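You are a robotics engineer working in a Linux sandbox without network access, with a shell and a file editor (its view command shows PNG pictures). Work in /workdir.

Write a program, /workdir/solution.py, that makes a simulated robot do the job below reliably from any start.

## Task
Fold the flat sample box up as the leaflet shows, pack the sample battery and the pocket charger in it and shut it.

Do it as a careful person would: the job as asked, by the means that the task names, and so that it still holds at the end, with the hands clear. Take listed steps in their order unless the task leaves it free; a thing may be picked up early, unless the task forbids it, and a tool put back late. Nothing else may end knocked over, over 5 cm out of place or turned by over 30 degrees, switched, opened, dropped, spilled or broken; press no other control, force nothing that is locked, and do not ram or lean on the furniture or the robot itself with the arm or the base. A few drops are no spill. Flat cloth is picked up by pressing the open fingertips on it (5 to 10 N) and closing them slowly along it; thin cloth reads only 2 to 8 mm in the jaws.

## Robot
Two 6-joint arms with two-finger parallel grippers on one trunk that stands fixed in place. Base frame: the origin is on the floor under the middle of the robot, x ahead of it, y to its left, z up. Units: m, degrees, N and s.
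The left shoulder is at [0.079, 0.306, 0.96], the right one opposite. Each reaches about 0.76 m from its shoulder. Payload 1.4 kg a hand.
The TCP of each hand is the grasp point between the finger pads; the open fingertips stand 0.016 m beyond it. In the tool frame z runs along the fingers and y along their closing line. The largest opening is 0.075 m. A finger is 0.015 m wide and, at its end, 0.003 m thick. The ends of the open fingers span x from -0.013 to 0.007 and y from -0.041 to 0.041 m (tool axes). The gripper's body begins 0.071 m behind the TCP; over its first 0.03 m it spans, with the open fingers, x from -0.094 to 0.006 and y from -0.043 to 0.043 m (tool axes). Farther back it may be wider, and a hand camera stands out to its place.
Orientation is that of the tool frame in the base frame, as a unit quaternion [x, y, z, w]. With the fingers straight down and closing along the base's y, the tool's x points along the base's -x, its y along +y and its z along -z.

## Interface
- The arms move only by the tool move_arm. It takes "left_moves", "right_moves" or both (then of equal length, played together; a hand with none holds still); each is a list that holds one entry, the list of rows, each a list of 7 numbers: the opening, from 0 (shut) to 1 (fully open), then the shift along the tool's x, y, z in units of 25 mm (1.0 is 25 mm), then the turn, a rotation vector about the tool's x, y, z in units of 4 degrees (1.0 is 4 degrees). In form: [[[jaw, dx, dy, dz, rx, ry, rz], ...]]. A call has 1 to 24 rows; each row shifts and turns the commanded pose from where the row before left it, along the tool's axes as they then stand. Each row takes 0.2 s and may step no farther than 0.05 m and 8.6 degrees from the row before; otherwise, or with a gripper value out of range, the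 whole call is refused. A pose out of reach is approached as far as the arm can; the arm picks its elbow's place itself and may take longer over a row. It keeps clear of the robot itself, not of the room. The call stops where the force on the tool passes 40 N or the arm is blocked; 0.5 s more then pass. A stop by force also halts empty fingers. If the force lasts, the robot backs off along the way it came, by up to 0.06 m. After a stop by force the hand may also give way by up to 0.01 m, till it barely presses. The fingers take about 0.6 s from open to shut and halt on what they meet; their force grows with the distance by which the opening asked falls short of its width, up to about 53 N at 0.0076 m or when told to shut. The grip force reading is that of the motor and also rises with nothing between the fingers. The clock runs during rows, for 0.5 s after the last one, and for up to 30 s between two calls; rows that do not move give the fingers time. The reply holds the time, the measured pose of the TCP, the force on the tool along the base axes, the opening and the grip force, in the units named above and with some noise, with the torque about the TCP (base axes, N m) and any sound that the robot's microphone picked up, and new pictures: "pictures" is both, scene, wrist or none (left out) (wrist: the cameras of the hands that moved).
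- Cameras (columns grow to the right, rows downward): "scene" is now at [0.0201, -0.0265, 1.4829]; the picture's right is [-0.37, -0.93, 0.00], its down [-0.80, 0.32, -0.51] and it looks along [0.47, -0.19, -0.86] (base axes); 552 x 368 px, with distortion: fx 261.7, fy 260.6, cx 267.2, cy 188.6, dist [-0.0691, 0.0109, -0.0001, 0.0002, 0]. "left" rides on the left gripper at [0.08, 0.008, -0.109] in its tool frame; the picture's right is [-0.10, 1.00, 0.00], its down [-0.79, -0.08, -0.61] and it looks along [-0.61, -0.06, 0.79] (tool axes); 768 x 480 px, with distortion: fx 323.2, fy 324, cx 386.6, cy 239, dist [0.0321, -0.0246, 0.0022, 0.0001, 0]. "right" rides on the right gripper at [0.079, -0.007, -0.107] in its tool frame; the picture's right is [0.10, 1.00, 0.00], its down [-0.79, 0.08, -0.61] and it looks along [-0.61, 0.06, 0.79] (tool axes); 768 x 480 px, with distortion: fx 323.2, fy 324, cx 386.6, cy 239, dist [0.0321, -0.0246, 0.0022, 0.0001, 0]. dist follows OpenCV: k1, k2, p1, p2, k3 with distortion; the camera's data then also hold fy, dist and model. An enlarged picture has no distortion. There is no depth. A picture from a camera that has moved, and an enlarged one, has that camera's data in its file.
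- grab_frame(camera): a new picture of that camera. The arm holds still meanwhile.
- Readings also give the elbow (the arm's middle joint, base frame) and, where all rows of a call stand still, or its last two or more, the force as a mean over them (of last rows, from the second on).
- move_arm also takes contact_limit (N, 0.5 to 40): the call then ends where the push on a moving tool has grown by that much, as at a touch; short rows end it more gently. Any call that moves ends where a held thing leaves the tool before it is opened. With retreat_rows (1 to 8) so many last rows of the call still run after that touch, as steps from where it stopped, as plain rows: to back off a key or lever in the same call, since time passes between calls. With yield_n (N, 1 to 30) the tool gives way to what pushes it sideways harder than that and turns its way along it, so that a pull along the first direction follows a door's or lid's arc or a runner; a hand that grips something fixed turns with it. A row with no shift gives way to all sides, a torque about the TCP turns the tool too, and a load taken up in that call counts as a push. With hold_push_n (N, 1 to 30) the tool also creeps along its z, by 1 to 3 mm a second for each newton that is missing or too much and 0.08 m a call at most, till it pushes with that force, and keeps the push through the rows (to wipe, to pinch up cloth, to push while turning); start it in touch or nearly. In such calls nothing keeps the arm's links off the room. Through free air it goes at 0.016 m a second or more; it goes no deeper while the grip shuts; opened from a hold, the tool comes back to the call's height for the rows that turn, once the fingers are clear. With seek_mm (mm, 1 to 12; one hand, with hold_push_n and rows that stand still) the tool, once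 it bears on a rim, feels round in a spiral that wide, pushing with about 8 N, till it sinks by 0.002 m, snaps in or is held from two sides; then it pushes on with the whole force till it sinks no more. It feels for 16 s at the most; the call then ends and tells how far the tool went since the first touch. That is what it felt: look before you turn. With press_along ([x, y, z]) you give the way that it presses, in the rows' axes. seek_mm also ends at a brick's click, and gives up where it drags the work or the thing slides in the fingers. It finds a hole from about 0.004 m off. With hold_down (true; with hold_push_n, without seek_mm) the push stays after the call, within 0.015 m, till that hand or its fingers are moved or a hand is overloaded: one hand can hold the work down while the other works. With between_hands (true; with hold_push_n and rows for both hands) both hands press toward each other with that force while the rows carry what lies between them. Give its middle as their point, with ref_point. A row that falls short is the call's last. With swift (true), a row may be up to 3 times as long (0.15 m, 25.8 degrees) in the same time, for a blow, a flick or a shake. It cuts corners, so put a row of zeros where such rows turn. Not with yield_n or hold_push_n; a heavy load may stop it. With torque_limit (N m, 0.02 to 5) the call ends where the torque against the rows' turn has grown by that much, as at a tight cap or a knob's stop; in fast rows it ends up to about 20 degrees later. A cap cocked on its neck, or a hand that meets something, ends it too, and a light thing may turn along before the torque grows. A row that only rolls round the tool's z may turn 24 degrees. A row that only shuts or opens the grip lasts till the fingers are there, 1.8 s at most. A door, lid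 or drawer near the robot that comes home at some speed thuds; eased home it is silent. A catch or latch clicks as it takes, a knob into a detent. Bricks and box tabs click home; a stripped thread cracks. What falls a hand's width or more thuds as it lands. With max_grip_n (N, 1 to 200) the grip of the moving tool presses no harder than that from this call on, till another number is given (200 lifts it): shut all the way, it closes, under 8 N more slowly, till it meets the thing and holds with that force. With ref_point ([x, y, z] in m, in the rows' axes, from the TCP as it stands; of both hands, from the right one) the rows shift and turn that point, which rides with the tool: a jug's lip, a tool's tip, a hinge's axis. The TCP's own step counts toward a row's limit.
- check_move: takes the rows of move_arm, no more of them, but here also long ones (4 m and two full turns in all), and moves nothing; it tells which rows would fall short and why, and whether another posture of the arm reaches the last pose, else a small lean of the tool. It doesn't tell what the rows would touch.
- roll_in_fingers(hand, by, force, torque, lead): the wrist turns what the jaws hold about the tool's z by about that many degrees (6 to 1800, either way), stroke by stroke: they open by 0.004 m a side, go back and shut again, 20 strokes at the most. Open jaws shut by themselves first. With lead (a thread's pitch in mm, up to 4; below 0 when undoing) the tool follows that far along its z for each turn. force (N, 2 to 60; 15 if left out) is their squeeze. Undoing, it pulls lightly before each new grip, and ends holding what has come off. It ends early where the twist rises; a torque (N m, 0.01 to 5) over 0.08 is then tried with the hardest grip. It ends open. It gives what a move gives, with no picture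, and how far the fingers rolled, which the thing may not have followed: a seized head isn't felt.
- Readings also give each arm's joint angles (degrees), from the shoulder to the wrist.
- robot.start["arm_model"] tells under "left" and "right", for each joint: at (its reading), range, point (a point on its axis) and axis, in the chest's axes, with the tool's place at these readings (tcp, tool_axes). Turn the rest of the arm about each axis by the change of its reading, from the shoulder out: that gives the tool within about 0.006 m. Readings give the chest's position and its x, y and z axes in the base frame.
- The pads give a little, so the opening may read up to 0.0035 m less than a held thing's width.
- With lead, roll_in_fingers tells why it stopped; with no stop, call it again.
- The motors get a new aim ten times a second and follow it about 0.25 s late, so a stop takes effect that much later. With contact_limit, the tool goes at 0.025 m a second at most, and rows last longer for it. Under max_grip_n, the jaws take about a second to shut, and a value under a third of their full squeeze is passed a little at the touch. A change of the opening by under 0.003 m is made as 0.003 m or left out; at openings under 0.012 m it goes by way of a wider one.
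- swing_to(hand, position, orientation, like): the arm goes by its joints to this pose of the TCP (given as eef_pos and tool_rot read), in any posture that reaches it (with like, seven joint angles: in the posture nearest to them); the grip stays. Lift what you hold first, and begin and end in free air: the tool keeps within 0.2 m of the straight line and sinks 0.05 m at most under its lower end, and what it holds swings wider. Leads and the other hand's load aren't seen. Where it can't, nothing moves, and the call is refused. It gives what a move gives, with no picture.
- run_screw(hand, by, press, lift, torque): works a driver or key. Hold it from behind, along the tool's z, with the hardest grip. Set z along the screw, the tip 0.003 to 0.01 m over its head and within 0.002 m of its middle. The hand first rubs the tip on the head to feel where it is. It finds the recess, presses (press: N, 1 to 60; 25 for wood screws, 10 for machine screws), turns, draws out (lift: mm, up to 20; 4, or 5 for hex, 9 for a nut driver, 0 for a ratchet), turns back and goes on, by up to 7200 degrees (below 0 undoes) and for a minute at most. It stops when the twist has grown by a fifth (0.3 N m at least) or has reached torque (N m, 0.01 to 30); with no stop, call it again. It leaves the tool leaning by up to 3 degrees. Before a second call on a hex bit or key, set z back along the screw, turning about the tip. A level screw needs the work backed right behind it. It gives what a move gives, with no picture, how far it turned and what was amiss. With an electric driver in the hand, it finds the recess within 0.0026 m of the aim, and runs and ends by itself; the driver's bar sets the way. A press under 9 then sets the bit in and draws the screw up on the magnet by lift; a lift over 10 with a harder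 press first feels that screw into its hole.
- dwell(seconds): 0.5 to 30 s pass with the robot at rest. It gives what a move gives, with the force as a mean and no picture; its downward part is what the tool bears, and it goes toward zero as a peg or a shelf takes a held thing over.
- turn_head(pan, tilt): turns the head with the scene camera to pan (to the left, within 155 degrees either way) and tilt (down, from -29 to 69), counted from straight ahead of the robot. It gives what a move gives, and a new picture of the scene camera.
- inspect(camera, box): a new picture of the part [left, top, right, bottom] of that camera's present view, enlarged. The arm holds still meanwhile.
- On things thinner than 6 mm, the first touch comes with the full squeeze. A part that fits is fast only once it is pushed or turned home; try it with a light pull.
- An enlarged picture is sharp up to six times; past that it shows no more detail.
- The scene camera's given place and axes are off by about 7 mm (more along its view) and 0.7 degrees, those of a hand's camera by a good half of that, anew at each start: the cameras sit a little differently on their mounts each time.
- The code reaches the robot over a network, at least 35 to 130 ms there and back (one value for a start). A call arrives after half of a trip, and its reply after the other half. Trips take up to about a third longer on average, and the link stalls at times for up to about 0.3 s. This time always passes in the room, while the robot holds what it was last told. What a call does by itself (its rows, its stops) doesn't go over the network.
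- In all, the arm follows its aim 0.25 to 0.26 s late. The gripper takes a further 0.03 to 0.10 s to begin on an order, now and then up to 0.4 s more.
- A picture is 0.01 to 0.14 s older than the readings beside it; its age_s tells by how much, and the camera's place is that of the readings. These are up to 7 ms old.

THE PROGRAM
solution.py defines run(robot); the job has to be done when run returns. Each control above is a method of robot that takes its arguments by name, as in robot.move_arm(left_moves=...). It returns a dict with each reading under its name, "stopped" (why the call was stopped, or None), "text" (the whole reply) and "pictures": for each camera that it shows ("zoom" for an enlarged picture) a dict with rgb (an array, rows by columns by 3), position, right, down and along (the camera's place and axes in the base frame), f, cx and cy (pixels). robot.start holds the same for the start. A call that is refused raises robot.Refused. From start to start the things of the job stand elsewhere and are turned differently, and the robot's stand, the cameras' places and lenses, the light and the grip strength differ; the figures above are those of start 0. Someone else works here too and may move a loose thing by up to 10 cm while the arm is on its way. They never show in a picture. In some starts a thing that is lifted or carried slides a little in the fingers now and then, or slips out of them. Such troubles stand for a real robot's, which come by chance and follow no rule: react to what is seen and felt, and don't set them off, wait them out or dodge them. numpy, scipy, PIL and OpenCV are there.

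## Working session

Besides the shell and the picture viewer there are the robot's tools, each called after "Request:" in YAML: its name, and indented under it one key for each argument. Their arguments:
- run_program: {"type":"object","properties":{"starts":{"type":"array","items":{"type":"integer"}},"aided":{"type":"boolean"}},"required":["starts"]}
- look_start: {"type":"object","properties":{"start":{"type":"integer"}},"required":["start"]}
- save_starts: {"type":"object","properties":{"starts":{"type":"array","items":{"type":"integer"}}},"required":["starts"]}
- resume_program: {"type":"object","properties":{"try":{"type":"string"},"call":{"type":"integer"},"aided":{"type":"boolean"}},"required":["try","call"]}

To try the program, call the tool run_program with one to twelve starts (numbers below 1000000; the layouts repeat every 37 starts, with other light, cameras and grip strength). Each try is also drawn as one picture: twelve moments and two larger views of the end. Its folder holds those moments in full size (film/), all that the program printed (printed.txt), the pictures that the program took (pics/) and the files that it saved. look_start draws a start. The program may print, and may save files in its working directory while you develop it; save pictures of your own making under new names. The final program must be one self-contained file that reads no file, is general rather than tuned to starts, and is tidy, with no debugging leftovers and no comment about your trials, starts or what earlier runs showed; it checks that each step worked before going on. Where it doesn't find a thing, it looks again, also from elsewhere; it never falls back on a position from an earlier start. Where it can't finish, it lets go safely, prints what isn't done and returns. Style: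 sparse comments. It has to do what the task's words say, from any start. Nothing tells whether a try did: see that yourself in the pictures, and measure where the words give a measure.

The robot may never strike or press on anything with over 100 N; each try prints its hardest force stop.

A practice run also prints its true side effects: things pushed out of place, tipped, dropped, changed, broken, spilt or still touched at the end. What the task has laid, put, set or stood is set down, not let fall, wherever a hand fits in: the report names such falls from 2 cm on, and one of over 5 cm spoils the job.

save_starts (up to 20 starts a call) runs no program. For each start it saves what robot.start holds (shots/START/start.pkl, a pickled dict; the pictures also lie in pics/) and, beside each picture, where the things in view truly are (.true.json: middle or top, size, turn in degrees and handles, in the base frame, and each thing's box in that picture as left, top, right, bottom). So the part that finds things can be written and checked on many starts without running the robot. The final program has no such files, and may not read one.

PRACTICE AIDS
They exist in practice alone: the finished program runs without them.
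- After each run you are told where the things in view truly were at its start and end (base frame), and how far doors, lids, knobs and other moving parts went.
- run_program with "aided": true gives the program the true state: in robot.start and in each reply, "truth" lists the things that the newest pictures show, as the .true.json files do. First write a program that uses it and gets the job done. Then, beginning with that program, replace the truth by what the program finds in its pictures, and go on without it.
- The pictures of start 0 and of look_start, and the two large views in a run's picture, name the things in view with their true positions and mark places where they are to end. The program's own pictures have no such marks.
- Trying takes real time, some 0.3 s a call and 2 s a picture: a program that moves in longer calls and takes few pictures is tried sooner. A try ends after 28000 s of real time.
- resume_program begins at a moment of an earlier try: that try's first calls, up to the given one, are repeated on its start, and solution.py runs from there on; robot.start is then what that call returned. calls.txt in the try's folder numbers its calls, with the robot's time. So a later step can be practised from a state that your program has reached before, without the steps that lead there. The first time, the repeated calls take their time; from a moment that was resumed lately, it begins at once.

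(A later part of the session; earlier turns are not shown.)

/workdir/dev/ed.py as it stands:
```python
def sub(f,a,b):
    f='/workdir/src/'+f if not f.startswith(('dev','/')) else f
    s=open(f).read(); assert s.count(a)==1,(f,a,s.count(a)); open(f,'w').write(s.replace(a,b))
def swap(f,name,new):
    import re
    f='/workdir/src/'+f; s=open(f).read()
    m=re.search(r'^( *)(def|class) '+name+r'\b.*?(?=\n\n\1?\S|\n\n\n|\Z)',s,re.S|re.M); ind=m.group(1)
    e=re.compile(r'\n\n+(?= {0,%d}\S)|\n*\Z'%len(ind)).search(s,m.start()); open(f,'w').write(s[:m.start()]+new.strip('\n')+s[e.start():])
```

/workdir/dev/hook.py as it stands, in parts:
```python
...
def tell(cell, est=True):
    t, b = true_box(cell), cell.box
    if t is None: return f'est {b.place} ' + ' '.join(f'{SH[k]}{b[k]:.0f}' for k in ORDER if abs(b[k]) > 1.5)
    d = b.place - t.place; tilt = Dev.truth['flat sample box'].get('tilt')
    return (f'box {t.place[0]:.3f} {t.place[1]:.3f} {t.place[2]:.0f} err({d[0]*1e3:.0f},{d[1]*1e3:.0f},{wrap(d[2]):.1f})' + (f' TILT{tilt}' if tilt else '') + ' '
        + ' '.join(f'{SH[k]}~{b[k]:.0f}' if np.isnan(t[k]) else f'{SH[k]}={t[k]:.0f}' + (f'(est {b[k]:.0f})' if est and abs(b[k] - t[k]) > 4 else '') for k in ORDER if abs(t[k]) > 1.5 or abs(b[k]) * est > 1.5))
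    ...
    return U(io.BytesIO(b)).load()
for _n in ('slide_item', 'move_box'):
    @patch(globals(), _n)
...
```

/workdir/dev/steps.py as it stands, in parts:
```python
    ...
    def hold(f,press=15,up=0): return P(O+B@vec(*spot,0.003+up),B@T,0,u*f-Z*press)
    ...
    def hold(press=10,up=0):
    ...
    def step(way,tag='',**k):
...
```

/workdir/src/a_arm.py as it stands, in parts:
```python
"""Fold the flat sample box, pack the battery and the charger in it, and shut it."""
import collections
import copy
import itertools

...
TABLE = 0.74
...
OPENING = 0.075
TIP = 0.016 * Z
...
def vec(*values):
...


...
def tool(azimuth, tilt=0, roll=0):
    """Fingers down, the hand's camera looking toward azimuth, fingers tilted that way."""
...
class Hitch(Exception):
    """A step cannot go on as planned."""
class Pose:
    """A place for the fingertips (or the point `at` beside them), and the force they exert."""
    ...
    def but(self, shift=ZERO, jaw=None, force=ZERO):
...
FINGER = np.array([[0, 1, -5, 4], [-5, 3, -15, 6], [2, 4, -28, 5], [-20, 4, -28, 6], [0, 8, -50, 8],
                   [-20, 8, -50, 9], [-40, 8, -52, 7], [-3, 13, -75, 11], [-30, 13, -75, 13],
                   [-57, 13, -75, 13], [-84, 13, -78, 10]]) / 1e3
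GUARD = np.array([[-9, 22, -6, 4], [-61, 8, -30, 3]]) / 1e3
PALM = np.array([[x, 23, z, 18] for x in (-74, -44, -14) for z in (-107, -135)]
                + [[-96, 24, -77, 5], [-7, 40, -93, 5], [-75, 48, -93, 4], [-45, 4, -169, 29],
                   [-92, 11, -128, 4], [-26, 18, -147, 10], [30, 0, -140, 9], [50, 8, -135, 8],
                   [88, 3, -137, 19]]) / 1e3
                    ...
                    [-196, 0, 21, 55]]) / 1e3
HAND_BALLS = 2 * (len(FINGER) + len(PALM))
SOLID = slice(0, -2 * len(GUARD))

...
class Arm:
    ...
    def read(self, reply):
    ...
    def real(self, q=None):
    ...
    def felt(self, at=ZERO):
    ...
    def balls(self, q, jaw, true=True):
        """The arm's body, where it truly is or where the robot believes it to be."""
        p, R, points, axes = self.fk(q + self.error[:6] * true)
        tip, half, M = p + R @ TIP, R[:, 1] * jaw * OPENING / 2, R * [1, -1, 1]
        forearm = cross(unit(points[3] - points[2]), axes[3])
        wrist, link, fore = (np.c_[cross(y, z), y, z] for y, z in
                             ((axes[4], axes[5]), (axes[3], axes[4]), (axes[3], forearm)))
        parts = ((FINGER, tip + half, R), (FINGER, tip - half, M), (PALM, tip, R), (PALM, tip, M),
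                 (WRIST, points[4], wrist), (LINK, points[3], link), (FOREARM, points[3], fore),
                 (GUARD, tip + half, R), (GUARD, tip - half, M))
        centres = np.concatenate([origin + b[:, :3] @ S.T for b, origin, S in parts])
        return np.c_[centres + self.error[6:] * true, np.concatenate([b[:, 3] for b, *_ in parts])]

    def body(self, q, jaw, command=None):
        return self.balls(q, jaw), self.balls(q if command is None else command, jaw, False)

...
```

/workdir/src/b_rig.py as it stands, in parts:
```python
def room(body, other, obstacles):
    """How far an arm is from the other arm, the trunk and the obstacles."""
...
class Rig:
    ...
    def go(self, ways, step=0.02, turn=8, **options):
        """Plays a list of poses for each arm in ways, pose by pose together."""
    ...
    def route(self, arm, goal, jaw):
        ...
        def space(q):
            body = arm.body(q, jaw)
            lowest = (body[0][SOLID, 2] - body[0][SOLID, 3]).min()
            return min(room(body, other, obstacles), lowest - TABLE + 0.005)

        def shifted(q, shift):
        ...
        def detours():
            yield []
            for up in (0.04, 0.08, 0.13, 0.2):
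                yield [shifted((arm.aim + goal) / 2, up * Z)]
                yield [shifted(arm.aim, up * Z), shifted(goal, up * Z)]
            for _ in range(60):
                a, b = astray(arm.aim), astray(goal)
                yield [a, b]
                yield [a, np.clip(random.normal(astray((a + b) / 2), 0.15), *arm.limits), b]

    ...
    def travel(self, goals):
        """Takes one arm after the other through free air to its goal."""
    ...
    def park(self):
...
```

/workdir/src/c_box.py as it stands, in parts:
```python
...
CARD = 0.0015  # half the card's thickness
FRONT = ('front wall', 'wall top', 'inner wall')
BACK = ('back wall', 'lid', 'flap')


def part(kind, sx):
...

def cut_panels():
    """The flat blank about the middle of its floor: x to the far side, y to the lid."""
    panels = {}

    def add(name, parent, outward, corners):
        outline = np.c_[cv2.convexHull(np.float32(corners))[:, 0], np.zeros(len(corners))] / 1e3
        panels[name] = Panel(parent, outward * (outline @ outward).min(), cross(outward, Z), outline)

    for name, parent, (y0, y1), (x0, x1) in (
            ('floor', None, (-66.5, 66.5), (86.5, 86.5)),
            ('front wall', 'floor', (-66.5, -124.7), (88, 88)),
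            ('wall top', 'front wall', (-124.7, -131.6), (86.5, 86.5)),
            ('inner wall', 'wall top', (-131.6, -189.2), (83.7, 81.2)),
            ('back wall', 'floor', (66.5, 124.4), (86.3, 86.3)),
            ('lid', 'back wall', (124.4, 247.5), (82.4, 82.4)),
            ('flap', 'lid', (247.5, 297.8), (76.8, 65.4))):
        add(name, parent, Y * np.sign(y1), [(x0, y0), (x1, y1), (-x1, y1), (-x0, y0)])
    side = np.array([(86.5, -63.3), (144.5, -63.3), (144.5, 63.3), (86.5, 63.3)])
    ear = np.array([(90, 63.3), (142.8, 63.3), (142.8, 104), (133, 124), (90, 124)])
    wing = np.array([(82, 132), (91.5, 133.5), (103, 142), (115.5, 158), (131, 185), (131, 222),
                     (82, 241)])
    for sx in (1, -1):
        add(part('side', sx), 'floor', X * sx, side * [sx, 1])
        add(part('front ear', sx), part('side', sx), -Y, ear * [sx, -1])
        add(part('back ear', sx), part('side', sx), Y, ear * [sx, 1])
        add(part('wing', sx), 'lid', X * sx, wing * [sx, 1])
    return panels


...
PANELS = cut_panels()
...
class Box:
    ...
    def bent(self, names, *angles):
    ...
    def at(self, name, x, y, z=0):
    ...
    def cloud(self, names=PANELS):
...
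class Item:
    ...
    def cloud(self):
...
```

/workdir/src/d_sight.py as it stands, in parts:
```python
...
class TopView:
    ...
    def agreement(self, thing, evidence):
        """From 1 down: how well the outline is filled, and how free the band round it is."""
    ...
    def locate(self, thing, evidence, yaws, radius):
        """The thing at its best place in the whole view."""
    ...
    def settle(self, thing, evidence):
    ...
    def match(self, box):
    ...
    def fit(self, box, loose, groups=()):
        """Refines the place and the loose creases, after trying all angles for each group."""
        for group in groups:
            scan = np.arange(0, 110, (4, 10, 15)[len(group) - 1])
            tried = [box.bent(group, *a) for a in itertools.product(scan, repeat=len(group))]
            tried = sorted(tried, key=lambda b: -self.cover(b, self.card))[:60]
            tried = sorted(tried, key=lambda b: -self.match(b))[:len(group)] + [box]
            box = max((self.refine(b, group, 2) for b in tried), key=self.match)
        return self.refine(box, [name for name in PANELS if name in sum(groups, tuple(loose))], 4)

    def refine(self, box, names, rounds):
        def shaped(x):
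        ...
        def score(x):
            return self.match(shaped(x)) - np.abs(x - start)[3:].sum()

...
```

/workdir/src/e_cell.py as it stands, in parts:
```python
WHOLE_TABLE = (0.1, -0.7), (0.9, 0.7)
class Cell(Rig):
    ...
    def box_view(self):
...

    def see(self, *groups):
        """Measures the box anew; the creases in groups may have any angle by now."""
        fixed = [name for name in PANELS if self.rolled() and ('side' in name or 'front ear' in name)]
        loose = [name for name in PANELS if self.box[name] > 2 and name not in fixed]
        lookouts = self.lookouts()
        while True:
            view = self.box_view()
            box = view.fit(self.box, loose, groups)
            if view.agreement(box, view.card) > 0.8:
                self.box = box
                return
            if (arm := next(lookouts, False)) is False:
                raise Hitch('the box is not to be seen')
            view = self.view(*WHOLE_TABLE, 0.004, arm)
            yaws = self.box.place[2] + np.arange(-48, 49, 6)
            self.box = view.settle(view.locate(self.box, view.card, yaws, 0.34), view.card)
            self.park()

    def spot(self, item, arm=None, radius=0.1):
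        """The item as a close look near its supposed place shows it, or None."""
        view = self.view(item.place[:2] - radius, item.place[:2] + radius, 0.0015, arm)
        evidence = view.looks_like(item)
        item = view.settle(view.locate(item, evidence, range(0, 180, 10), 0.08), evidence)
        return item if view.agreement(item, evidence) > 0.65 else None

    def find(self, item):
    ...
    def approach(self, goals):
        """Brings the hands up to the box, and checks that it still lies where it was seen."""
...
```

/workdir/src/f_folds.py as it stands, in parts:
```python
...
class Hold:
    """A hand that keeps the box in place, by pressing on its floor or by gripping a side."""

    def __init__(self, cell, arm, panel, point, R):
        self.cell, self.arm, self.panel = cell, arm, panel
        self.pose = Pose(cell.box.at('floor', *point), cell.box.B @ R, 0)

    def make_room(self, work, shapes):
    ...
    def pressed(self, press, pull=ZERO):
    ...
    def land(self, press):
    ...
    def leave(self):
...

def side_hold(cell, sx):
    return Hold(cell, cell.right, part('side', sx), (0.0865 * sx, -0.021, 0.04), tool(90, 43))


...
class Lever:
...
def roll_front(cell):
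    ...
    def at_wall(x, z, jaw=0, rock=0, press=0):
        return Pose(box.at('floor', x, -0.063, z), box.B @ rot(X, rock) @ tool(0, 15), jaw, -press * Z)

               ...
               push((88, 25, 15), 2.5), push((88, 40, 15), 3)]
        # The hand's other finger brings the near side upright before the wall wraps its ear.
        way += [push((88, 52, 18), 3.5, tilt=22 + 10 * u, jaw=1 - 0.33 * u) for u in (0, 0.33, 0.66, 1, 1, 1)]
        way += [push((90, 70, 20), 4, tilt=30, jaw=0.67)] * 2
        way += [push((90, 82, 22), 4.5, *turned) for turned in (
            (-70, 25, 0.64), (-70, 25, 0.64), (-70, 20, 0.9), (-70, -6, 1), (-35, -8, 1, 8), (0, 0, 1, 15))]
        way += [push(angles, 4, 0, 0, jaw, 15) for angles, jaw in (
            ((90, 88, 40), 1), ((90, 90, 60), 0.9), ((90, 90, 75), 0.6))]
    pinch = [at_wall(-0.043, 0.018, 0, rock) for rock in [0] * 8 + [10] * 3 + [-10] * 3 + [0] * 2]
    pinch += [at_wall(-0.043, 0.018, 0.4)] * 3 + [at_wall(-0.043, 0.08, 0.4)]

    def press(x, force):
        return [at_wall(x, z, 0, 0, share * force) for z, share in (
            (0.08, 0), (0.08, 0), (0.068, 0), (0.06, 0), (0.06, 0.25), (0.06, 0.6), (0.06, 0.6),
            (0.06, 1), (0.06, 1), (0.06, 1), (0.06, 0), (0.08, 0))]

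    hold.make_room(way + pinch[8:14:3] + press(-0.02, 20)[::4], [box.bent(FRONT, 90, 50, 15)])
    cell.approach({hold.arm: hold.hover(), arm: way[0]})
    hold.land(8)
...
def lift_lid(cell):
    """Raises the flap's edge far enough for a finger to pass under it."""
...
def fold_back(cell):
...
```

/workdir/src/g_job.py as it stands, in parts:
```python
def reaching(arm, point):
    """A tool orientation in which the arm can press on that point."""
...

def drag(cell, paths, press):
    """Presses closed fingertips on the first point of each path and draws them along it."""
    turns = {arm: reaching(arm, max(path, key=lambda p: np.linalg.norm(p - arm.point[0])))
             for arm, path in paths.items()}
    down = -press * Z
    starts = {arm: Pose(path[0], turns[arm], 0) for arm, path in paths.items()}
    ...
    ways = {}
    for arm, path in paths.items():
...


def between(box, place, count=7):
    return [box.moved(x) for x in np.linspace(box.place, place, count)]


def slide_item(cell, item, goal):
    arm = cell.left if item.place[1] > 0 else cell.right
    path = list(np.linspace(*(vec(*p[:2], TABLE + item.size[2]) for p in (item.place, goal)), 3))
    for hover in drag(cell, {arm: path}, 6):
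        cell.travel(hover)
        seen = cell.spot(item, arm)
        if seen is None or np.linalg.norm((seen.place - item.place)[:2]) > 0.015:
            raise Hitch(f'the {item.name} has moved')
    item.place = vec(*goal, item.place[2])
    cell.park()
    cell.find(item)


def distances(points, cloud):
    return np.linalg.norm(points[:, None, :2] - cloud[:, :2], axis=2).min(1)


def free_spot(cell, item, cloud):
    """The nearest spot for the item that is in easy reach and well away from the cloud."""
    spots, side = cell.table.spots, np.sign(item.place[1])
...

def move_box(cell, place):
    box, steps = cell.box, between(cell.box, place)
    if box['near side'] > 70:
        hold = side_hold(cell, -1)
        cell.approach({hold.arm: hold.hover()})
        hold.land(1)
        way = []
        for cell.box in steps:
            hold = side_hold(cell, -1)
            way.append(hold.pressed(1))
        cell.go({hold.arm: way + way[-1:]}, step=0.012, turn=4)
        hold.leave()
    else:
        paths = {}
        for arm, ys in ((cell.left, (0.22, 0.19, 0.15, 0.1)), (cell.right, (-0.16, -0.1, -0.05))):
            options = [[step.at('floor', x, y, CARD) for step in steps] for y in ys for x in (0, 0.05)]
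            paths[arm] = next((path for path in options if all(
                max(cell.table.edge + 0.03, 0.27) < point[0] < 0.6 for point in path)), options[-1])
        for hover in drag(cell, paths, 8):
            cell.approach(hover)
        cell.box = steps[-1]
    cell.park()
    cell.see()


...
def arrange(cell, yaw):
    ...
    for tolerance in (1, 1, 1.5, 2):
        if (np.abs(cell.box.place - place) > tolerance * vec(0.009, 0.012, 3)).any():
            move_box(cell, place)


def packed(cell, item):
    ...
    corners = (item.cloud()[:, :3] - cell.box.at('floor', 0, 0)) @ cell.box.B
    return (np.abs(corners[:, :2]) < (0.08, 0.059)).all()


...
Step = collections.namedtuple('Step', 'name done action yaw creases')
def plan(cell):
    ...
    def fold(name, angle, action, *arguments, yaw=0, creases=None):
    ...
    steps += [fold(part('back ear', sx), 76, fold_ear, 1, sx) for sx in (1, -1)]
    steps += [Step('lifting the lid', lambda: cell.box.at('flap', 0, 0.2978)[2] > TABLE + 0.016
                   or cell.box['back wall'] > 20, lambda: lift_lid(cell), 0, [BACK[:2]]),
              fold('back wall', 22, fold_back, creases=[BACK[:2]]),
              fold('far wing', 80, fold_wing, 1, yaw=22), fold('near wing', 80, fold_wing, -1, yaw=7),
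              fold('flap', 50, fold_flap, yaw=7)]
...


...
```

Request:
resume_program:
  try: "045_start5"
  call: 168
  aided: true

```text
start 5: the program ran to its end; ended at 497 s after 93 calls; force stops 0; side effects: none; picture: runs/046_start5/film.png
truly, at the start (base frame, m): flat sample box middle [0.386, -0.048, 0.741], turned 0.0 degrees; sample battery middle [0.291, 0.3, 0.748], turned 130.0 degrees; flat sample box inside top [0.386, -0.047, 0.743], turned 0.0 degrees; pocket charger middle [0.467, -0.303, 0.749], turned -81.0 degrees; flat sample box left lid wing middle [0.282, 0.141, 0.741], turned to 0.0 degrees (shut 90.0, open 0.0); flat sample box lid middle [0.386, 0.138, 0.741], turned to -0.0 degrees (shut 90.0, open 0.0); flat sample box left back ear middle [0.27, 0.044, 0.741], turned to 0.0 degrees (shut 90.0, open 0.0); flat sample box lid flap middle [0.386, 0.224, 0.741], turned to -0.0 degrees (shut 90.0, open 0.0); flat sample box back wall middle [0.386, 0.047, 0.741], turned to -0.0 degrees (shut 90.0, open 0.0); flat sample box right lid wing middle [0.489, 0.141, 0.741], turned to 0.0 degrees (shut 90.0, open 0.0); flat sample box left side middle [0.27, -0.049, 0.741], turned to -0.0 degrees (shut 90.0, open 0.0); flat sample box right back ear middle [0.501, 0.044, 0.741], turned to 0.0 degrees (shut 90.0, open 0.0); flat sample box right side middle [0.502, -0.048, 0.741], turned to -0.0 degrees (shut 90.0, open 0.0); flat sample box left front ear middle [0.271, -0.141, 0.741], turned to -0.0 degrees (shut 90.0, open 0.0); flat sample box front wall middle [0.386, -0.144, 0.741], turned to -0.0 degrees (shut 90.0, open 0.0); flat sample box inner wall middle [0.386, -0.208, 0.741], turned to -0.0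 degrees (shut 90.0, open 0.0)
truly, at the end (base frame, m): flat sample box middle [0.403, -0.04, 0.742], turned 1.0 degrees; sample battery middle [0.308, 0.364, 0.748], turned 130.0 degrees; flat sample box inside top [0.403, -0.039, 0.743], turned 1.0 degrees; pocket charger middle [0.467, -0.303, 0.749], turned -81.0 degrees; flat sample box lid flap middle [0.4, 0.232, 0.741], turned to 0.0 degrees (shut 90.0, open 0.0); flat sample box left lid wing middle [0.298, 0.148, 0.742], turned to 0.2 degrees (shut 90.0, open 0.0); flat sample box wall top middle [0.403, -0.104, 0.801], turned to 70.0 degrees (shut 90.0, open 0.0); flat sample box lid middle [0.401, 0.146, 0.741], turned to -0.0 degrees (shut 90.0, open 0.0)
truly, parts that move: flat sample box left lid wing turns from 90 (shut) to 0 (open) degrees: 0 at the start, 0 to 0.2 on the way, 0.2 at the end; flat sample box lid turns from 90 (shut) to 0 (open) degrees: -0 at the start, -0 to -0 on the way, -0 at the end; flat sample box left back ear turns from 90 (shut) to 0 (open) degrees: 0 at the start, -3.5 to 0 on the way, -1.1 at the end; flat sample box lid flap turns from 90 (shut) to 0 (open) degrees: -0 at the start, -0 to -0 on the way, 0 at the end; flat sample box back wall turns from 90 (shut) to 0 (open) degrees: -0 at the start, -0.1 to 1.7 on the way, 0 at the end; flat sample box right lid wing turns from 90 (shut) to 0 (open) degrees: 0 at the start, 0 to 0.1 on the way, 0.1 at the end; flat sample box left side turns from 90 (shut) to 0 (open) degrees: -0 at the start, -0 to 136.1 on the way, 88.3 at the end; flat sample box right back ear turns from 90 (shut) to 0 (open) degrees: 0 at the start, -3 to 0 on the way, -1.1 at the end
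END box 0.403 -0.040 1 err(-1,-10,-0.1) S+~92 S-~88 FE+~97 FE-=90 fr~90 top=70(est 107) in~74 261 calls
```

```bash
cd /workdir && cut -c1-200 runs/046_start5/log.txt; ls runs/046_start5/pics/*.png | xargs -n1 basename | tr '\n' ' '
```

```text
[168 0s] ===== the inner wall
[170 411s] find battery [ 0.303  0.355 40.375] err(-5,-9,0) z0.748 tilt0
[171 411s] find charger [ 0.466 -0.313  8.5  ] err(-1,-10,-0) z0.749 tilt0
[178 427s]     roll_front 3  R[ -48 -115   97]d[-2  1 -2]F[-2 -1  3]w75.0 L[85 18 35]d[3 2 1]F[ 0 -2 -9]w1.9 | box 0.398 -0.040 1 err(-4,-9,-0.1) S+=90 S-=77 FE+=90 FE-=89 fr=70 top=2
[181 430s]     roll_front 6  R[-47 -57  87]d[ -1 -15  -4]F[ 1  5 -5]w75.0 L[85 20 35]d[3 2 1]F[ 0 -2 -9]w2.1 | box 0.398 -0.040 0 err(-4,-9,0.9) S+=90 S-=77 FE+=96 FE-=94 fr=91 top=24 in=12
[184 431s]     roll_front 9  R[-47 -48  76]d[ -1 -13  -6]F[ 2  5 -6]w58.9 L[85 20 35]d[3 2 1]F[ 0 -2 -9]w2.1 | box 0.398 -0.040 0 err(-4,-9,0.9) S+=90 S-=84 FE+=101 FE-=95 fr=91 top=43 in=20
[187 432s]     roll_front 12  R[-52 -49  72]d[ -5 -14  -9]F[ 3  5 -7]w50.7 L[84 20 35]d[3 2 1]F[ 0 -2 -9]w2.1 | box 0.399 -0.040 0 err(-5,-9,0.9) S+=90 S-=89 FE+=96 FE-=96 fr=91 top=49 in=20
[190 434s]     roll_front 15  R[-52 -44  50]d[ -5 -15  -2]F[  5   6 -15]w47.5 L[85 19 35]d[4 2 1]F[ 0 -2 -9]w2.1 | box 0.399 -0.039 0 err(-5,-10,0.9) S+=90 S-=91 FE+=93 FE-=94 fr=91 top=98 in=21
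[193 437s]     roll_front 18  R[-48 -37  48]d[-1 -9 -4]F[-1  0 -3]w75.0 L[85 19 35]d[4 2 1]F[ 0 -2 -9]w2.1 | box 0.399 -0.039 0 err(-5,-10,0.9) S+=90 S-=91 FE+=93 FE-=93 fr=90 top=97 in=17
[196 441s]     roll_front 21  R[-48 -45  37]d[ -1 -10   2]F[ 0  0 -7]w75.0 L[85 19 35]d[4 2 1]F[ 0 -2 -9]w2.1 | box 0.399 -0.039 0 err(-5,-10,0.9) S+=90 S-=91 FE+=91 FE-=91 fr=90 top=99 in=33
[199 443s]     roll_front 24  R[-49 -66  25]d[ 1 -2  7]F[ 1  0 -5]w19.3 L[85 19 35]d[ 4 -2  1]F[ 0 -1 -8]w2.1 | box 0.400 -0.046 2 err(-6,-3,-1.1) S+=90 S-=89 FE+=90 FE-=90 fr=90 top=88 in=75
[202 444s]     roll_front 27  R[-49 -67  25]d[ 1 -2  7]F[ 1  0 -5]w19.1 L[85 19 35]d[ 4 -2  1]F[ 0 -1 -8]w2.1 | box 0.400 -0.046 2 err(-6,-3,-1.1) S+=90 S-=89 FE+=90 FE-=90 fr=90 top=87 in=76
[205 446s]     roll_front 30  R[-49 -66  25]d[ 1 -2  7]F[ 1  0 -5]w18.7 L[84 19 35]d[ 4 -1  1]F[ 0 -1 -8]w2.1 | box 0.401 -0.046 2 err(-7,-3,-1.1) S+=90 S-=89 FE+=90 FE-=90 fr=90 top=85 in=78
[208 448s]     roll_front 33  R[-49 -71  26]d[ 2 -6  8]F[ 2  5 -9]w11.2 L[84 19 36]d[ 5 -2  2]F[ 0 -1 -8]w1.9 | box 0.401 -0.046 2 err(-7,-3,-1.1) S+=90 S-=88 FE+=90 FE-=90 fr=90 top=70 in=108
[211 450s]     roll_front 36  R[-49 -72  29]d[ 2  1 11]F[ 2 -1 -6]w10.3 L[84 19 36]d[8 3 2]F[ 0 -1 -9]w2.2 | box 0.404 -0.039 0 err(-10,-10,0.9) TILT2 S+=91 S-=88 FE+=90 FE-=90 fr=90 top=77 in=103 bk=
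[214 451s]     roll_front 39  R[-49 -72  26]d[2 1 8]F[ 1  1 -6]w8.4 L[84 18 35]d[8 2 1]F[ 0 -2 -8]w2.2 | box 0.404 -0.039 0 err(-10,-10,0.9) S+=91 S-=88 FE+=90 FE-=90 fr=90 top=71 in=110
[217 454s]     roll_front 42  R[-48 -73  26]d[3 1 8]F[ 1  1 -6]w30.4 L[84 18 35]d[8 2 1]F[ 0 -2 -8]w2.1 | box 0.404 -0.039 0 err(-10,-10,0.9) S+=91 S-=88 FE+=90 FE-=90 fr=90 top=70 in=109
[220 456s]     roll_front 43  R[-53 -73  76]d[-1 -1 -4]F[-1  0  3]w30.4 L[84 19 35]d[8 2 1]F[ 0 -2 -8]w2.1 | box 0.404 -0.040 0 err(-10,-9,0.9) S+=91 S-=88 FE+=90 FE-=90 fr=90 top=70 in=109
[223 458s]     roll_front 3  R[-27 -72  69]d[1 0 1]F[ 0  0 -1]w0.0 | box 0.404 -0.040 0 err(-10,-9,0.9) S+=91 S-=88 FE+=90 FE-=90 fr=90 top=70 in=109
[226 460s]     roll_front 6  R[-29 -73  62]d[-1 -1  2]F[  0   0 -13]w0.0 | box 0.404 -0.040 0 err(-10,-9,0.9) S+=91 S-=88 FE+=90 FE-=90 fr=90 top=70 in=108
[229 461s]     roll_front 9  R[-30 -73  61]d[-2 -1  1]F[  0   0 -21]w0.0 | box 0.404 -0.040 0 err(-10,-9,0.9) S+=91 S-=88 FE+=90 FE-=90 fr=90 top=70 in=108
[232 464s]     roll_front 12  R[-30 -73  75]d[-2 -1 -5]F[0 0 3]w0.0 | box 0.404 -0.040 0 err(-10,-9,0.9) S+=91 S-=88 FE+=90 FE-=90 fr=90 top=70 in=108
[235 466s]     roll_front 3  R[-54 -73  70]d[0 0 2]F[ 0  0 -1]w0.0 | box 0.404 -0.040 0 err(-10,-9,0.9) S+=91 S-=88 FE+=90 FE-=90 fr=90 top=70 in=108
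[238 468s]     roll_front 6  R[-55 -72  62]d[-2  0  2]F[  0   0 -15]w0.0 | box 0.404 -0.040 0 err(-10,-9,0.9) S+=91 S-=88 FE+=90 FE-=90 fr=90 top=70 in=108
[241 470s]     roll_front 9  R[-57 -74  60]d[-4 -1  0]F[  0   0 -23]w0.0 | box 0.404 -0.040 0 err(-10,-9,0.9) S+=91 S-=88 FE+=90 FE-=90 fr=90 top=70 in=108
[244 472s]     roll_front 12  R[-55 -75  78]d[-1 -2 -2]F[0 0 1]w0.0 | box 0.404 -0.040 0 err(-10,-9,0.9) S+=91 S-=88 FE+=90 FE-=90 fr=90 top=70 in=108
[247 474s]     roll_front 3  R[-18 -72  71]d[0 0 3]F[ 0  0 -2]w0.0 | box 0.404 -0.040 0 err(-10,-9,0.9) S+=91 S-=88 FE+=90 FE-=90 fr=90 top=70 in=108
[250 476s]     roll_front 6  R[-20 -72  62]d[-2  0  2]F[  0   0 -17]w0.0 | box 0.404 -0.040 0 err(-10,-9,0.9) S+=91 S-=88 FE+=90 FE-=90 fr=90 top=70 in=107
[253 478s]     roll_front 9  R[-23 -73  58]d[-5 -1 -2]F[  0   0 -26]w0.0 | box 0.404 -0.040 0 err(-10,-9,0.9) S+=91 S-=88 FE+=90 FE-=90 fr=90 top=70 in=107
[256 481s]     roll_front 12  R[-21 -73  76]d[-3 -1 -4]F[0 0 2]w0.0 | box 0.404 -0.040 0 err(-10,-9,0.9) S+=91 S-=88 FE+=90 FE-=90 fr=90 top=70 in=107
[261 497s] see box 0.403 -0.040 1 err(-1,-10,-0.1) S+~92 S-~88 FE+~97 FE-=90 fr~90 top=70(est 107) in~74 2s
[261 497s] ===== the tabs
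[261 497s] END 145s real {'turn_head': 1, 'inspect': 16, 'move_arm': 103, 'grab_frame': 22}
206_zoom.png 207_scene.png 208_zoom.png 209_zoom.png 212_zoom.png 215_zoom.png 216_right.png 218_zoom.png 219_right.png 221_zoom.png 222_right.png 225_zoom.png 226_right.png 228_zoom.png 229_right.png 231_zoom.png 232_right.png 234_zoom.png 235_right.png 237_zoom.png 238_right.png 240_zoom.png 241_right.png 243_zoom.png 244_right.png 246_zoom.png 247_right.png 249_zoom.png 250_right.png 252_zoom.png 253_right.png 255_zoom.png 256_right.png 259_zoom.png 260_right.png 262_zoom.png 263_right.png 265_zoom.png 266_right.png 268_zoom.png 269_right.png 271_zoom.png 272_right.png 274_zoom.png 275_right.png 277_zoom.png 278_right.png 280_zoom.png 281_right.png 283_zoom.png 284_right.png 286_zoom.png 287_right.png 289_zoom.png 290_right.png 292_zoom.png 293_right.png 296_zoom.png 297_right.png 302_zoom.png 
```

```bash
cd /workdir/runs/046_start5/pics && python3 - <<'P'
import cv2,numpy as np
fs=['241','247','250','253','260','269']
ims=[cv2.resize(cv2.imread(f+'_right.png')[60:380,200:600],None,fx=1.3,fy=1.3,interpolation=cv2.INTER_CUBIC) for f in fs]
z=cv2.imread('302_zoom.png')
o=np.vstack([np.hstack(ims[:3]),np.hstack(ims[3:])]); cv2.imwrite('/workdir/pics/s.png',o)
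P
```

```text
(no output)
```

View /workdir/pics/s.png

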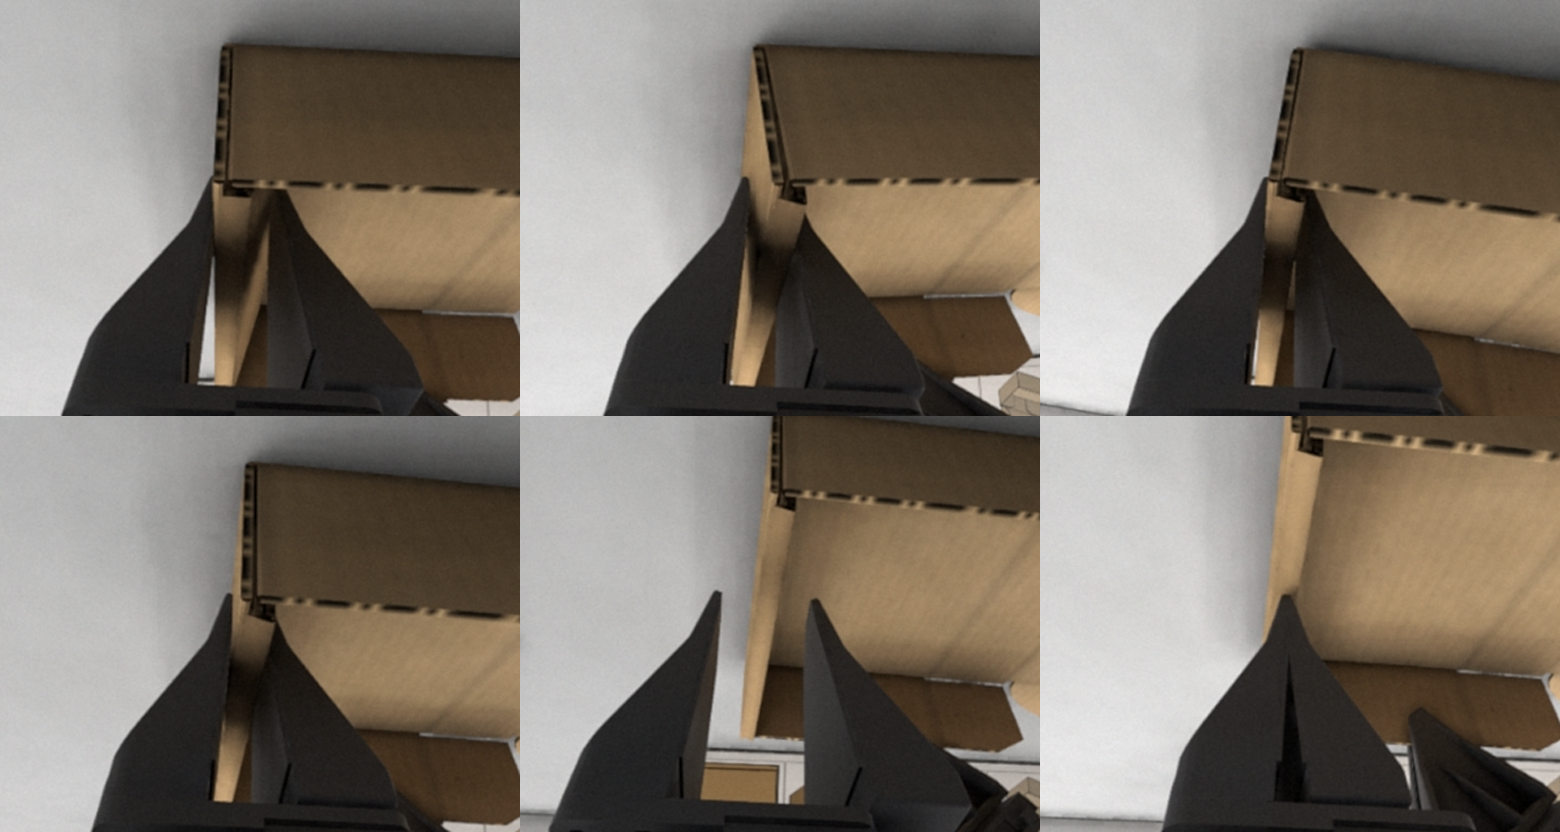

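```bash
cd /workdir && python3 - <<'P'
import sys; sys.path.insert(0,'dev')
from ed import *
sub('f_folds.py',"""    pinch = [at_wall(-0.043, 0.018, 0, rock) for rock in [0] * 8 + [10] * 3 + [-10] * 3 + [0] * 2]
    pinch += [at_wall(-0.043, 0.018, 0.4)] * 3 + [at_wall(-0.043, 0.08, 0.4)]
""","""    # Rocking the pinch lifts the tabs over the floor, and rocking it back sinks them in their slots.
    pinch = [at_wall(-0.043, 0.018, 0, rock) for rock in [0] * 8 + [10] * 3]
    pinch += [at_wall(-0.043, 0.018, jaw, -10, 4) for jaw in (0, 0, 0, 0.4, 0.4, 0.4)]
    pinch += [at_wall(-0.043, 0.03, 0.4), at_wall(-0.043, 0.08, 0.4)]
""")
sub('f_folds.py',"return Pose(box.at('floor', x, -0.063, z),","return Pose(box.at('floor', x, -0.062, z),")
# carried load and elbow in routes
sub('a_arm.py',"HAND_BALLS = 2 * (len(FINGER) + len(PALM))\n","LOAD = np.array([[x, y, -4, 9] for x in (-35, 0, 35) for y in (-17, 17)]) / 1e3\n")
sub('a_arm.py',"""    def body(self, q""","""    def laden(self):
        return self.jaw == 0 and self.width > 0.03

    def body(self, q""")
sub('a_arm.py',"""        tip, half, M = p + R @ TIP, R[:, 1] * jaw * OPENING / 2, R * [1, -1, 1]
""","""        width, load = (self.width, LOAD) if self.laden() else (jaw * OPENING, LOAD[:0])
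        tip, half, M = p + R @ TIP, R[:, 1] * width / 2, R * [1, -1, 1]
""")
sub('a_arm.py',"""                 (GUARD, tip + half, R),""","""                 (load, tip, R), (GUARD, tip + half, R),""")
sub('b_rig.py',"return min(room(body, other, obstacles), lowest - TABLE + 0.005)","return min(room(body, other, obstacles), lowest - TABLE + 0.005, 0.1 * (q[2] - 0.3))")
sub('b_rig.py',"""            for up in (0.04, 0.08, 0.13, 0.2):
                yield [shifted((arm.aim + goal) / 2, up * Z)]
                yield [shifted(arm.aim, up * Z), shifted(goal, up * Z)]
""","""            for up in np.outer((0.04, 0.08, 0.12, 0.16), Z):
                for shares in ((0.5,), (0.3, 0.85), (0.15, 0.7), (0, 1)):
                    yield [shifted(arm.aim + u * (goal - arm.aim), up) for u in shares]
""")
swap('b_rig.py','let_go','''
    def set_down(self, arm):
        tip, R = arm.real()
        for z in np.arange(tip[2], TABLE - 0.015, -0.01):
            self.go({arm: [Pose(vec(*tip[:2], z), R)]})
            if arm.felt()[2] < -5:
                break

    def let_go(self):
        """Sets down and opens what is gripped, and backs both hands off along their fingers."""
        for arm in sorted(self.arms, key=lambda arm: -arm.p[2]):
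            if arm.laden():
                with contextlib.suppress(Hitch):
                    self.set_down(arm)
            tip, R = arm.real()
            if tip[2] < TABLE + 0.2 or arm.width > 0.001:
                jaw = min(1, arm.width / OPENING + 0.25) if arm.width > 0.001 else 0
                here, back = Pose(tip, R, jaw), -0.04 * R[:, 2]
                arm.aim = arm.q
                for way in ([Pose(tip, R), here, here, here], [here.but(back)],
                            [here.but(back + 0.03 * Z)]):
                    with contextlib.suppress(Hitch):
                        self.go({arm: way}, max_grip_n=200)
''')
sub('a_arm.py',"import collections\n","import collections\nimport contextlib\n")
sub('c_box.py',"""BACK = ('back wall', 'lid', 'flap')
""","""BACK = ('back wall', 'lid', 'flap')
TRAY = FRONT + ('far side', 'near side', 'far front ear', 'near front ear')
""")
sub('c_box.py',"""def cut_panels():""","""def lineage(name):
    return [name] + lineage(PANELS[name].parent) if name != 'floor' else []


def cut_panels():""")
swap('e_cell.py','see','''
    def see(self, *groups):
        """Measures the box anew; the creases in groups may have any angle by now."""
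        loose = {parent for group in groups for name in group for parent in lineage(name)}
        if self.clicks >= 2:
            self.box = self.box.bent(TRAY, 90, 81, 98, 90, 90, 90, 90)
            loose, groups = loose - set(TRAY), [group for group in groups if group[0] not in TRAY]
        elif FRONT in groups:
            loose |= set(TRAY)
        lookouts = self.lookouts()
        while True:
            view = self.box_view()
            box = view.fit(self.box, loose, groups)
            if view.agreement(box, view.card) > 0.8:
                roll = box['wall top'] + box['inner wall']
                top = min(0.6 * roll, 81)
                self.box = box.bent(FRONT[1:], top, roll - top)
                return
            if (arm := next(lookouts, False)) is False:
                raise Hitch('the box is not to be seen')
            view = self.view(*WHOLE_TABLE, 0.004, arm)
            yaws = self.box.place[2] + np.arange(-48, 49, 6)
            self.box = view.settle(view.locate(self.box, view.card, yaws, 0.34), view.card)
            self.park()
''')
sub('d_sight.py',"return self.refine(box, [name for name in PANELS if name in sum(groups, tuple(loose))], 4)","return self.refine(box, sorted(loose), 4)")
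sub('d_sight.py',"return self.match(shaped(x)) - np.abs(x - start)[3:].sum()","return self.match(shaped(x)) - 8 * np.abs(x - start)[3:].sum()")
s=open('src/g_job.py').read()
a=s.index('def drag('); b=s.index('def between(')
s=s[:a]+'''class Drag:
    """Closed fingertips that press on the first point of each path and draw it along."""

    def __init__(self, paths):
        self.paths = {}
        for arm, path in paths.items():
            R = reaching(arm, max(path, key=lambda point: np.linalg.norm(point - arm.point[0])))
            self.paths[arm] = [Pose(point, R, 0) for point in path]

    def hover(self):
        return {arm: path[0].but(0.04 * Z) for arm, path in self.paths.items()}

    def draw(self, cell, press):
        down, landings, ways = -press * Z, {}, {}
        for arm, path in self.paths.items():
            first = path[0]
            landings[arm] = [first.but(0.015 * Z), first.but(0.005 * Z), first,
                             first.but(force=down / 2), first.but(force=down)]
            moves = [(b, b.tip - a.tip) for a, b in zip(path, path[1:])]
            way = [pose.but(force=down + 0.35 * press * move / (np.linalg.norm(move) + 0.001))
                   for pose, move in moves]
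            ways[arm] = way + way[-1:] * 2
        cell.go(landings, step=0.012)
        cell.go(ways, step=0.012)
        ends = {arm: Pose(*arm.real()) for arm in ways}
        cell.go({arm: [end.but(force=down), end, end, end.but(0.04 * Z)] for arm, end in ends.items()})


'''+s[b:]
open('src/g_job.py','w').write(s)
swap('g_job.py','slide_item','''
def slide_item(cell, item, goal):
    if over_box(cell, item, 0.02):
        raise Hitch(f'the {item.name} lies on the box')
    arm = cell.left if item.place[1] > 0 else cell.right
    drag = Drag({arm: np.linspace(*(vec(*p[:2], TABLE + item.size[2]) for p in (item.place, goal)), 3)})
    cell.travel(drag.hover())
    seen = cell.spot(item, arm)
    if seen is None or np.linalg.norm((seen.place - item.place)[:2]) > 0.015:
        raise Hitch(f'the {item.name} has moved')
    drag.draw(cell, 6)
    item.place = vec(*goal, item.place[2])
    cell.park()
    cell.find(item)


def over_box(cell, item, margin):
    return distances(item.place[None], cell.box.cloud(['floor', 'back wall', 'lid'])).min() < margin
''')
swap('g_job.py','move_box','''
def move_box(cell, place):
    steps = between(cell.box, place)
    if cell.box['near side'] > 70:
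        holds = [side_hold(cell, -1, box) for box in steps]
        cell.approach({cell.right: holds[0].hover()})
        holds[0].land(1)
        cell.go({cell.right: [hold.pressed(1) for hold in holds + holds[-1:]]}, step=0.012, turn=4)
        holds[-1].leave()
    else:
        paths = {}
        for arm, ys in ((cell.left, (0.22, 0.19, 0.15, 0.1)), (cell.right, (-0.16, -0.1, -0.05))):
            options = [[step.at('floor', x, y, CARD) for step in steps] for y in ys for x in (0, 0.05)]
            paths[arm] = next((path for path in options if all(
                max(cell.table.edge + 0.03, 0.27) < point[0] < 0.6 for point in path)), options[-1])
        drag = Drag(paths)
        cell.approach(drag.hover())
        drag.draw(cell, 8)
    cell.box = steps[-1]
    cell.park()
    cell.see()
''')
sub('f_folds.py',"""    def __init__(self, cell, arm, panel, point, R):
        self.cell, self.arm, self.panel = cell, arm, panel
        self.pose = Pose(cell.box.at('floor', *point), cell.box.B @ R, 0)
""","""    def __init__(self, cell, arm, panel, point, R, box=None):
        self.cell, self.arm, self.panel, box = cell, arm, panel, box or cell.box
        self.pose = Pose(box.at('floor', *point), box.B @ R, 0)
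""")
sub('f_folds.py',"""def side_hold(cell, sx):
    return Hold(cell, cell.right, part('side', sx), (0.0865 * sx, -0.021, 0.04), tool(90, 43))""","""def side_hold(cell, sx, box=None):
    return Hold(cell, cell.right, part('side', sx), (0.0865 * sx, -0.021, 0.04), tool(90, 43), box)""")
sub('g_job.py',"tolerance * vec(0.009, 0.012, 3)","tolerance * vec(0.012, 0.015, 3.5)")
sub('g_job.py',"(0.08, 0.059)).all()","(0.09, 0.07)).all()")
sub('g_job.py',"""    steps += [Step('lifting the lid', lambda: cell.box.at('flap', 0, 0.2978)[2] > TABLE + 0.016
                   or cell.box['back wall'] > 20, lambda: lift_lid(cell), 0, [BACK[:2]]),
              fold('back wall', 22, fold_back, creases=[BACK[:2]]),
""","""    steps += [Step('lifting the lid', lambda: cell.box.at('flap', 0, 0.2978)[2] > TABLE + 0.016,
                   lambda: lift_lid(cell), 0, [BACK[:2]]),
              Step('the back wall', lambda: cell.box['back wall'] > 22 or cell.box['far wing'] > 45,
                   lambda: fold_back(cell), 0, [BACK[:2]]),
""")
sub('dev/hook.py',"    if t is None: return f'est","    if t is None: return f'est")
P
./build "RESUME=(45,168);Dev.stop=lambda s: 'ear' in s.name[-4:]"
```

```text
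(no output)
```

Request:
resume_program:
  try: "045_start5"
  call: 168
  aided: true

```text
start 5: the program ran to its end; ended at 461 s after 16 calls; force stops 0; side effects: none; picture: runs/047_start5/film.png
truly, at the start (base frame, m): flat sample box middle [0.386, -0.048, 0.741], turned 0.0 degrees; sample battery middle [0.291, 0.3, 0.748], turned 130.0 degrees; flat sample box inside top [0.386, -0.047, 0.743], turned 0.0 degrees; pocket charger middle [0.467, -0.303, 0.749], turned -81.0 degrees; flat sample box left lid wing middle [0.282, 0.141, 0.741], turned to 0.0 degrees (shut 90.0, open 0.0); flat sample box lid middle [0.386, 0.138, 0.741], turned to -0.0 degrees (shut 90.0, open 0.0); flat sample box left back ear middle [0.27, 0.044, 0.741], turned to 0.0 degrees (shut 90.0, open 0.0); flat sample box lid flap middle [0.386, 0.224, 0.741], turned to -0.0 degrees (shut 90.0, open 0.0); flat sample box back wall middle [0.386, 0.047, 0.741], turned to -0.0 degrees (shut 90.0, open 0.0); flat sample box right lid wing middle [0.489, 0.141, 0.741], turned to 0.0 degrees (shut 90.0, open 0.0); flat sample box left side middle [0.27, -0.049, 0.741], turned to -0.0 degrees (shut 90.0, open 0.0); flat sample box right back ear middle [0.501, 0.044, 0.741], turned to 0.0 degrees (shut 90.0, open 0.0); flat sample box right side middle [0.502, -0.048, 0.741], turned to -0.0 degrees (shut 90.0, open 0.0); flat sample box left front ear middle [0.271, -0.141, 0.741], turned to -0.0 degrees (shut 90.0, open 0.0); flat sample box front wall middle [0.386, -0.144, 0.741], turned to -0.0 degrees (shut 90.0, open 0.0); flat sample box inner wall middle [0.386, -0.208, 0.741], turned to -0.0 degrees (shut 90.0, open 0.0)
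truly, at the end (base frame, m): flat sample box middle [0.403, -0.041, 0.742], turned 1.0 degrees; sample battery middle [0.308, 0.364, 0.748], turned 130.0 degrees; flat sample box inside top [0.403, -0.039, 0.743], turned 1.0 degrees; pocket charger middle [0.467, -0.303, 0.749], turned -81.0 degrees; flat sample box lid flap middle [0.399, 0.231, 0.742], turned to 0.0 degrees (shut 90.0, open 0.0); flat sample box left lid wing middle [0.297, 0.147, 0.742], turned to 0.2 degrees (shut 90.0, open 0.0); flat sample box lid middle [0.401, 0.146, 0.742], turned to 0.0 degrees (shut 90.0, open 0.0); flat sample box wall top middle [0.404, -0.104, 0.8], turned to 87.8 degrees (shut 90.0, open 0.0)
truly, parts that move: flat sample box left lid wing turns from 90 (shut) to 0 (open) degrees: 0 at the start, 0 to 0.2 on the way, 0.2 at the end; flat sample box lid turns from 90 (shut) to 0 (open) degrees: -0 at the start, -0 to 0.1 on the way, 0 at the end; flat sample box left back ear turns from 90 (shut) to 0 (open) degrees: 0 at the start, -1.2 to 0 on the way, -1.1 at the end; flat sample box lid flap turns from 90 (shut) to 0 (open) degrees: -0 at the start, -0 to -0 on the way, 0 at the end; flat sample box back wall turns from 90 (shut) to 0 (open) degrees: -0 at the start, -0.2 to -0 on the way, -0 at the end; flat sample box right lid wing turns from 90 (shut) to 0 (open) degrees: 0 at the start, 0 to 0.1 on the way, 0.1 at the end; flat sample box left side turns from 90 (shut) to 0 (open) degrees: -0 at the start, -0 to 90.1 on the way, 89.1 at the end; flat sample box right back ear turns from 90 (shut) to 0 (open) degrees: 0 at the start, -1.1 to 0 on the way, -1.1 at the end
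END box 0.403 -0.041 1 err(-2,-9,-0.1) S+~90 S-~90 FE+~90 FE-=90 fr~90 top=88(est 81) in~98 184 calls
```

```bash
cd /workdir && cut -c1-200 runs/047_start5/log.txt; ./build "RESUME=(45,463);Dev.trace=('shut',);Dev.shots=2"
```

```text
[168 0s] ===== the inner wall
[170 411s] find battery [ 0.303  0.355 40.375] err(-5,-9,0) z0.748 tilt0
[171 411s] find charger [ 0.466 -0.313  8.5  ] err(-1,-10,-0) z0.749 tilt0
[180 450s] heard click, click
[184 461s] see box 0.403 -0.041 1 err(-2,-9,-0.1) S+~90 S-~90 FE+~90 FE-=90 fr~90 top=88(est 81) in~98 1s
[184 461s] ===== the far back ear
[184 461s] END 59s real {'turn_head': 1, 'inspect': 2, 'move_arm': 55}
```

Request:
resume_program:
  try: "045_start5"
  call: 463
  aided: true

```text
start 5: the program ran to its end; ended at 1621 s after 262 calls; force stops 0; side effects: none; picture: runs/048_start5/film.png
truly, at the start (base frame, m): flat sample box middle [0.386, -0.048, 0.741], turned 0.0 degrees; sample battery middle [0.291, 0.3, 0.748], turned 130.0 degrees; flat sample box inside top [0.386, -0.047, 0.743], turned 0.0 degrees; pocket charger middle [0.467, -0.303, 0.749], turned -81.0 degrees; flat sample box left lid wing middle [0.282, 0.141, 0.741], turned to 0.0 degrees (shut 90.0, open 0.0); flat sample box lid middle [0.386, 0.138, 0.741], turned to -0.0 degrees (shut 90.0, open 0.0); flat sample box left back ear middle [0.27, 0.044, 0.741], turned to 0.0 degrees (shut 90.0, open 0.0); flat sample box lid flap middle [0.386, 0.224, 0.741], turned to -0.0 degrees (shut 90.0, open 0.0); flat sample box back wall middle [0.386, 0.047, 0.741], turned to -0.0 degrees (shut 90.0, open 0.0); flat sample box right lid wing middle [0.489, 0.141, 0.741], turned to 0.0 degrees (shut 90.0, open 0.0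); flat sample box left side middle [0.27, -0.049, 0.741], turned to -0.0 degrees (shut 90.0, open 0.0); flat sample box right back ear middle [0.501, 0.044, 0.741], turned to 0.0 degrees (shut 90.0, open 0.0); flat sample box right side middle [0.502, -0.048, 0.741], turned to -0.0 degrees (shut 90.0, open 0.0); flat sample box left front ear middle [0.271, -0.141, 0.741], turned to -0.0 degrees (shut 90.0, open 0.0); flat sample box front wall middle [0.386, -0.144, 0.741], turned to -0.0 degrees (shut 90.0, open 0.0); flat sample box inner wall middle [0.386, -0.208, 0.741], turned to -0.0 degrees (shut 90.0, open 0.0)
truly, at the end (base frame, m): flat sample box middle [0.429, 0.0, 0.741], turned 3.0 degrees
truly, parts that move: flat sample box left lid wing turns from 90 (shut) to 0 (open) degrees: 0 at the start, 0 to 151.2 on the way, 89.6 at the end; flat sample box lid turns from 90 (shut) to 0 (open) degrees: -0 at the start, -0 to 95.1 on the way, 94.9 at the end; flat sample box left back ear turns from 90 (shut) to 0 (open) degrees: 0 at the start, -1.2 to 150.3 on the way, 89.5 at the end; flat sample box lid flap turns from 90 (shut) to 0 (open) degrees: -0 at the start, -16.8 to 121.5 on the way, 84.9 at the end; flat sample box back wall turns from 90 (shut) to 0 (open) degrees: -0 at the start, -0.2 to 90.4 on the way, 88 at the end; flat sample box right lid wing turns from 90 (shut) to 0 (open) degrees: 0 at the start, 0 to 150.8 on the way, 89.3 at the end; flat sample box left side turns from 90 (shut) to 0 (open) degrees: -0 at the start, -0 to 91.3 on the way, 90.3 at the end; flat sample box right back ear turns from 90 (shut) to 0 (open) degrees: 0 at the start, -1.1 to 151.7 on the way, 89.5 at the end
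Hitch: the box is not to be seen
Hitch: the box is not to be seen
Hitch: the battery is not to be seen
Hitch: the battery has moved
Hitch: the battery has moved
['lifting the lid', 'packing the battery']
END box 0.429 0.000 3 err(-1,-8,0.2) S+~90 S-~90 FE+~90 FE-~90 fr~90 top~81 in~98 BE+~92 BE-~92 bk~88 lid~93 flap~105 W+~91 W-~92 725 calls
```

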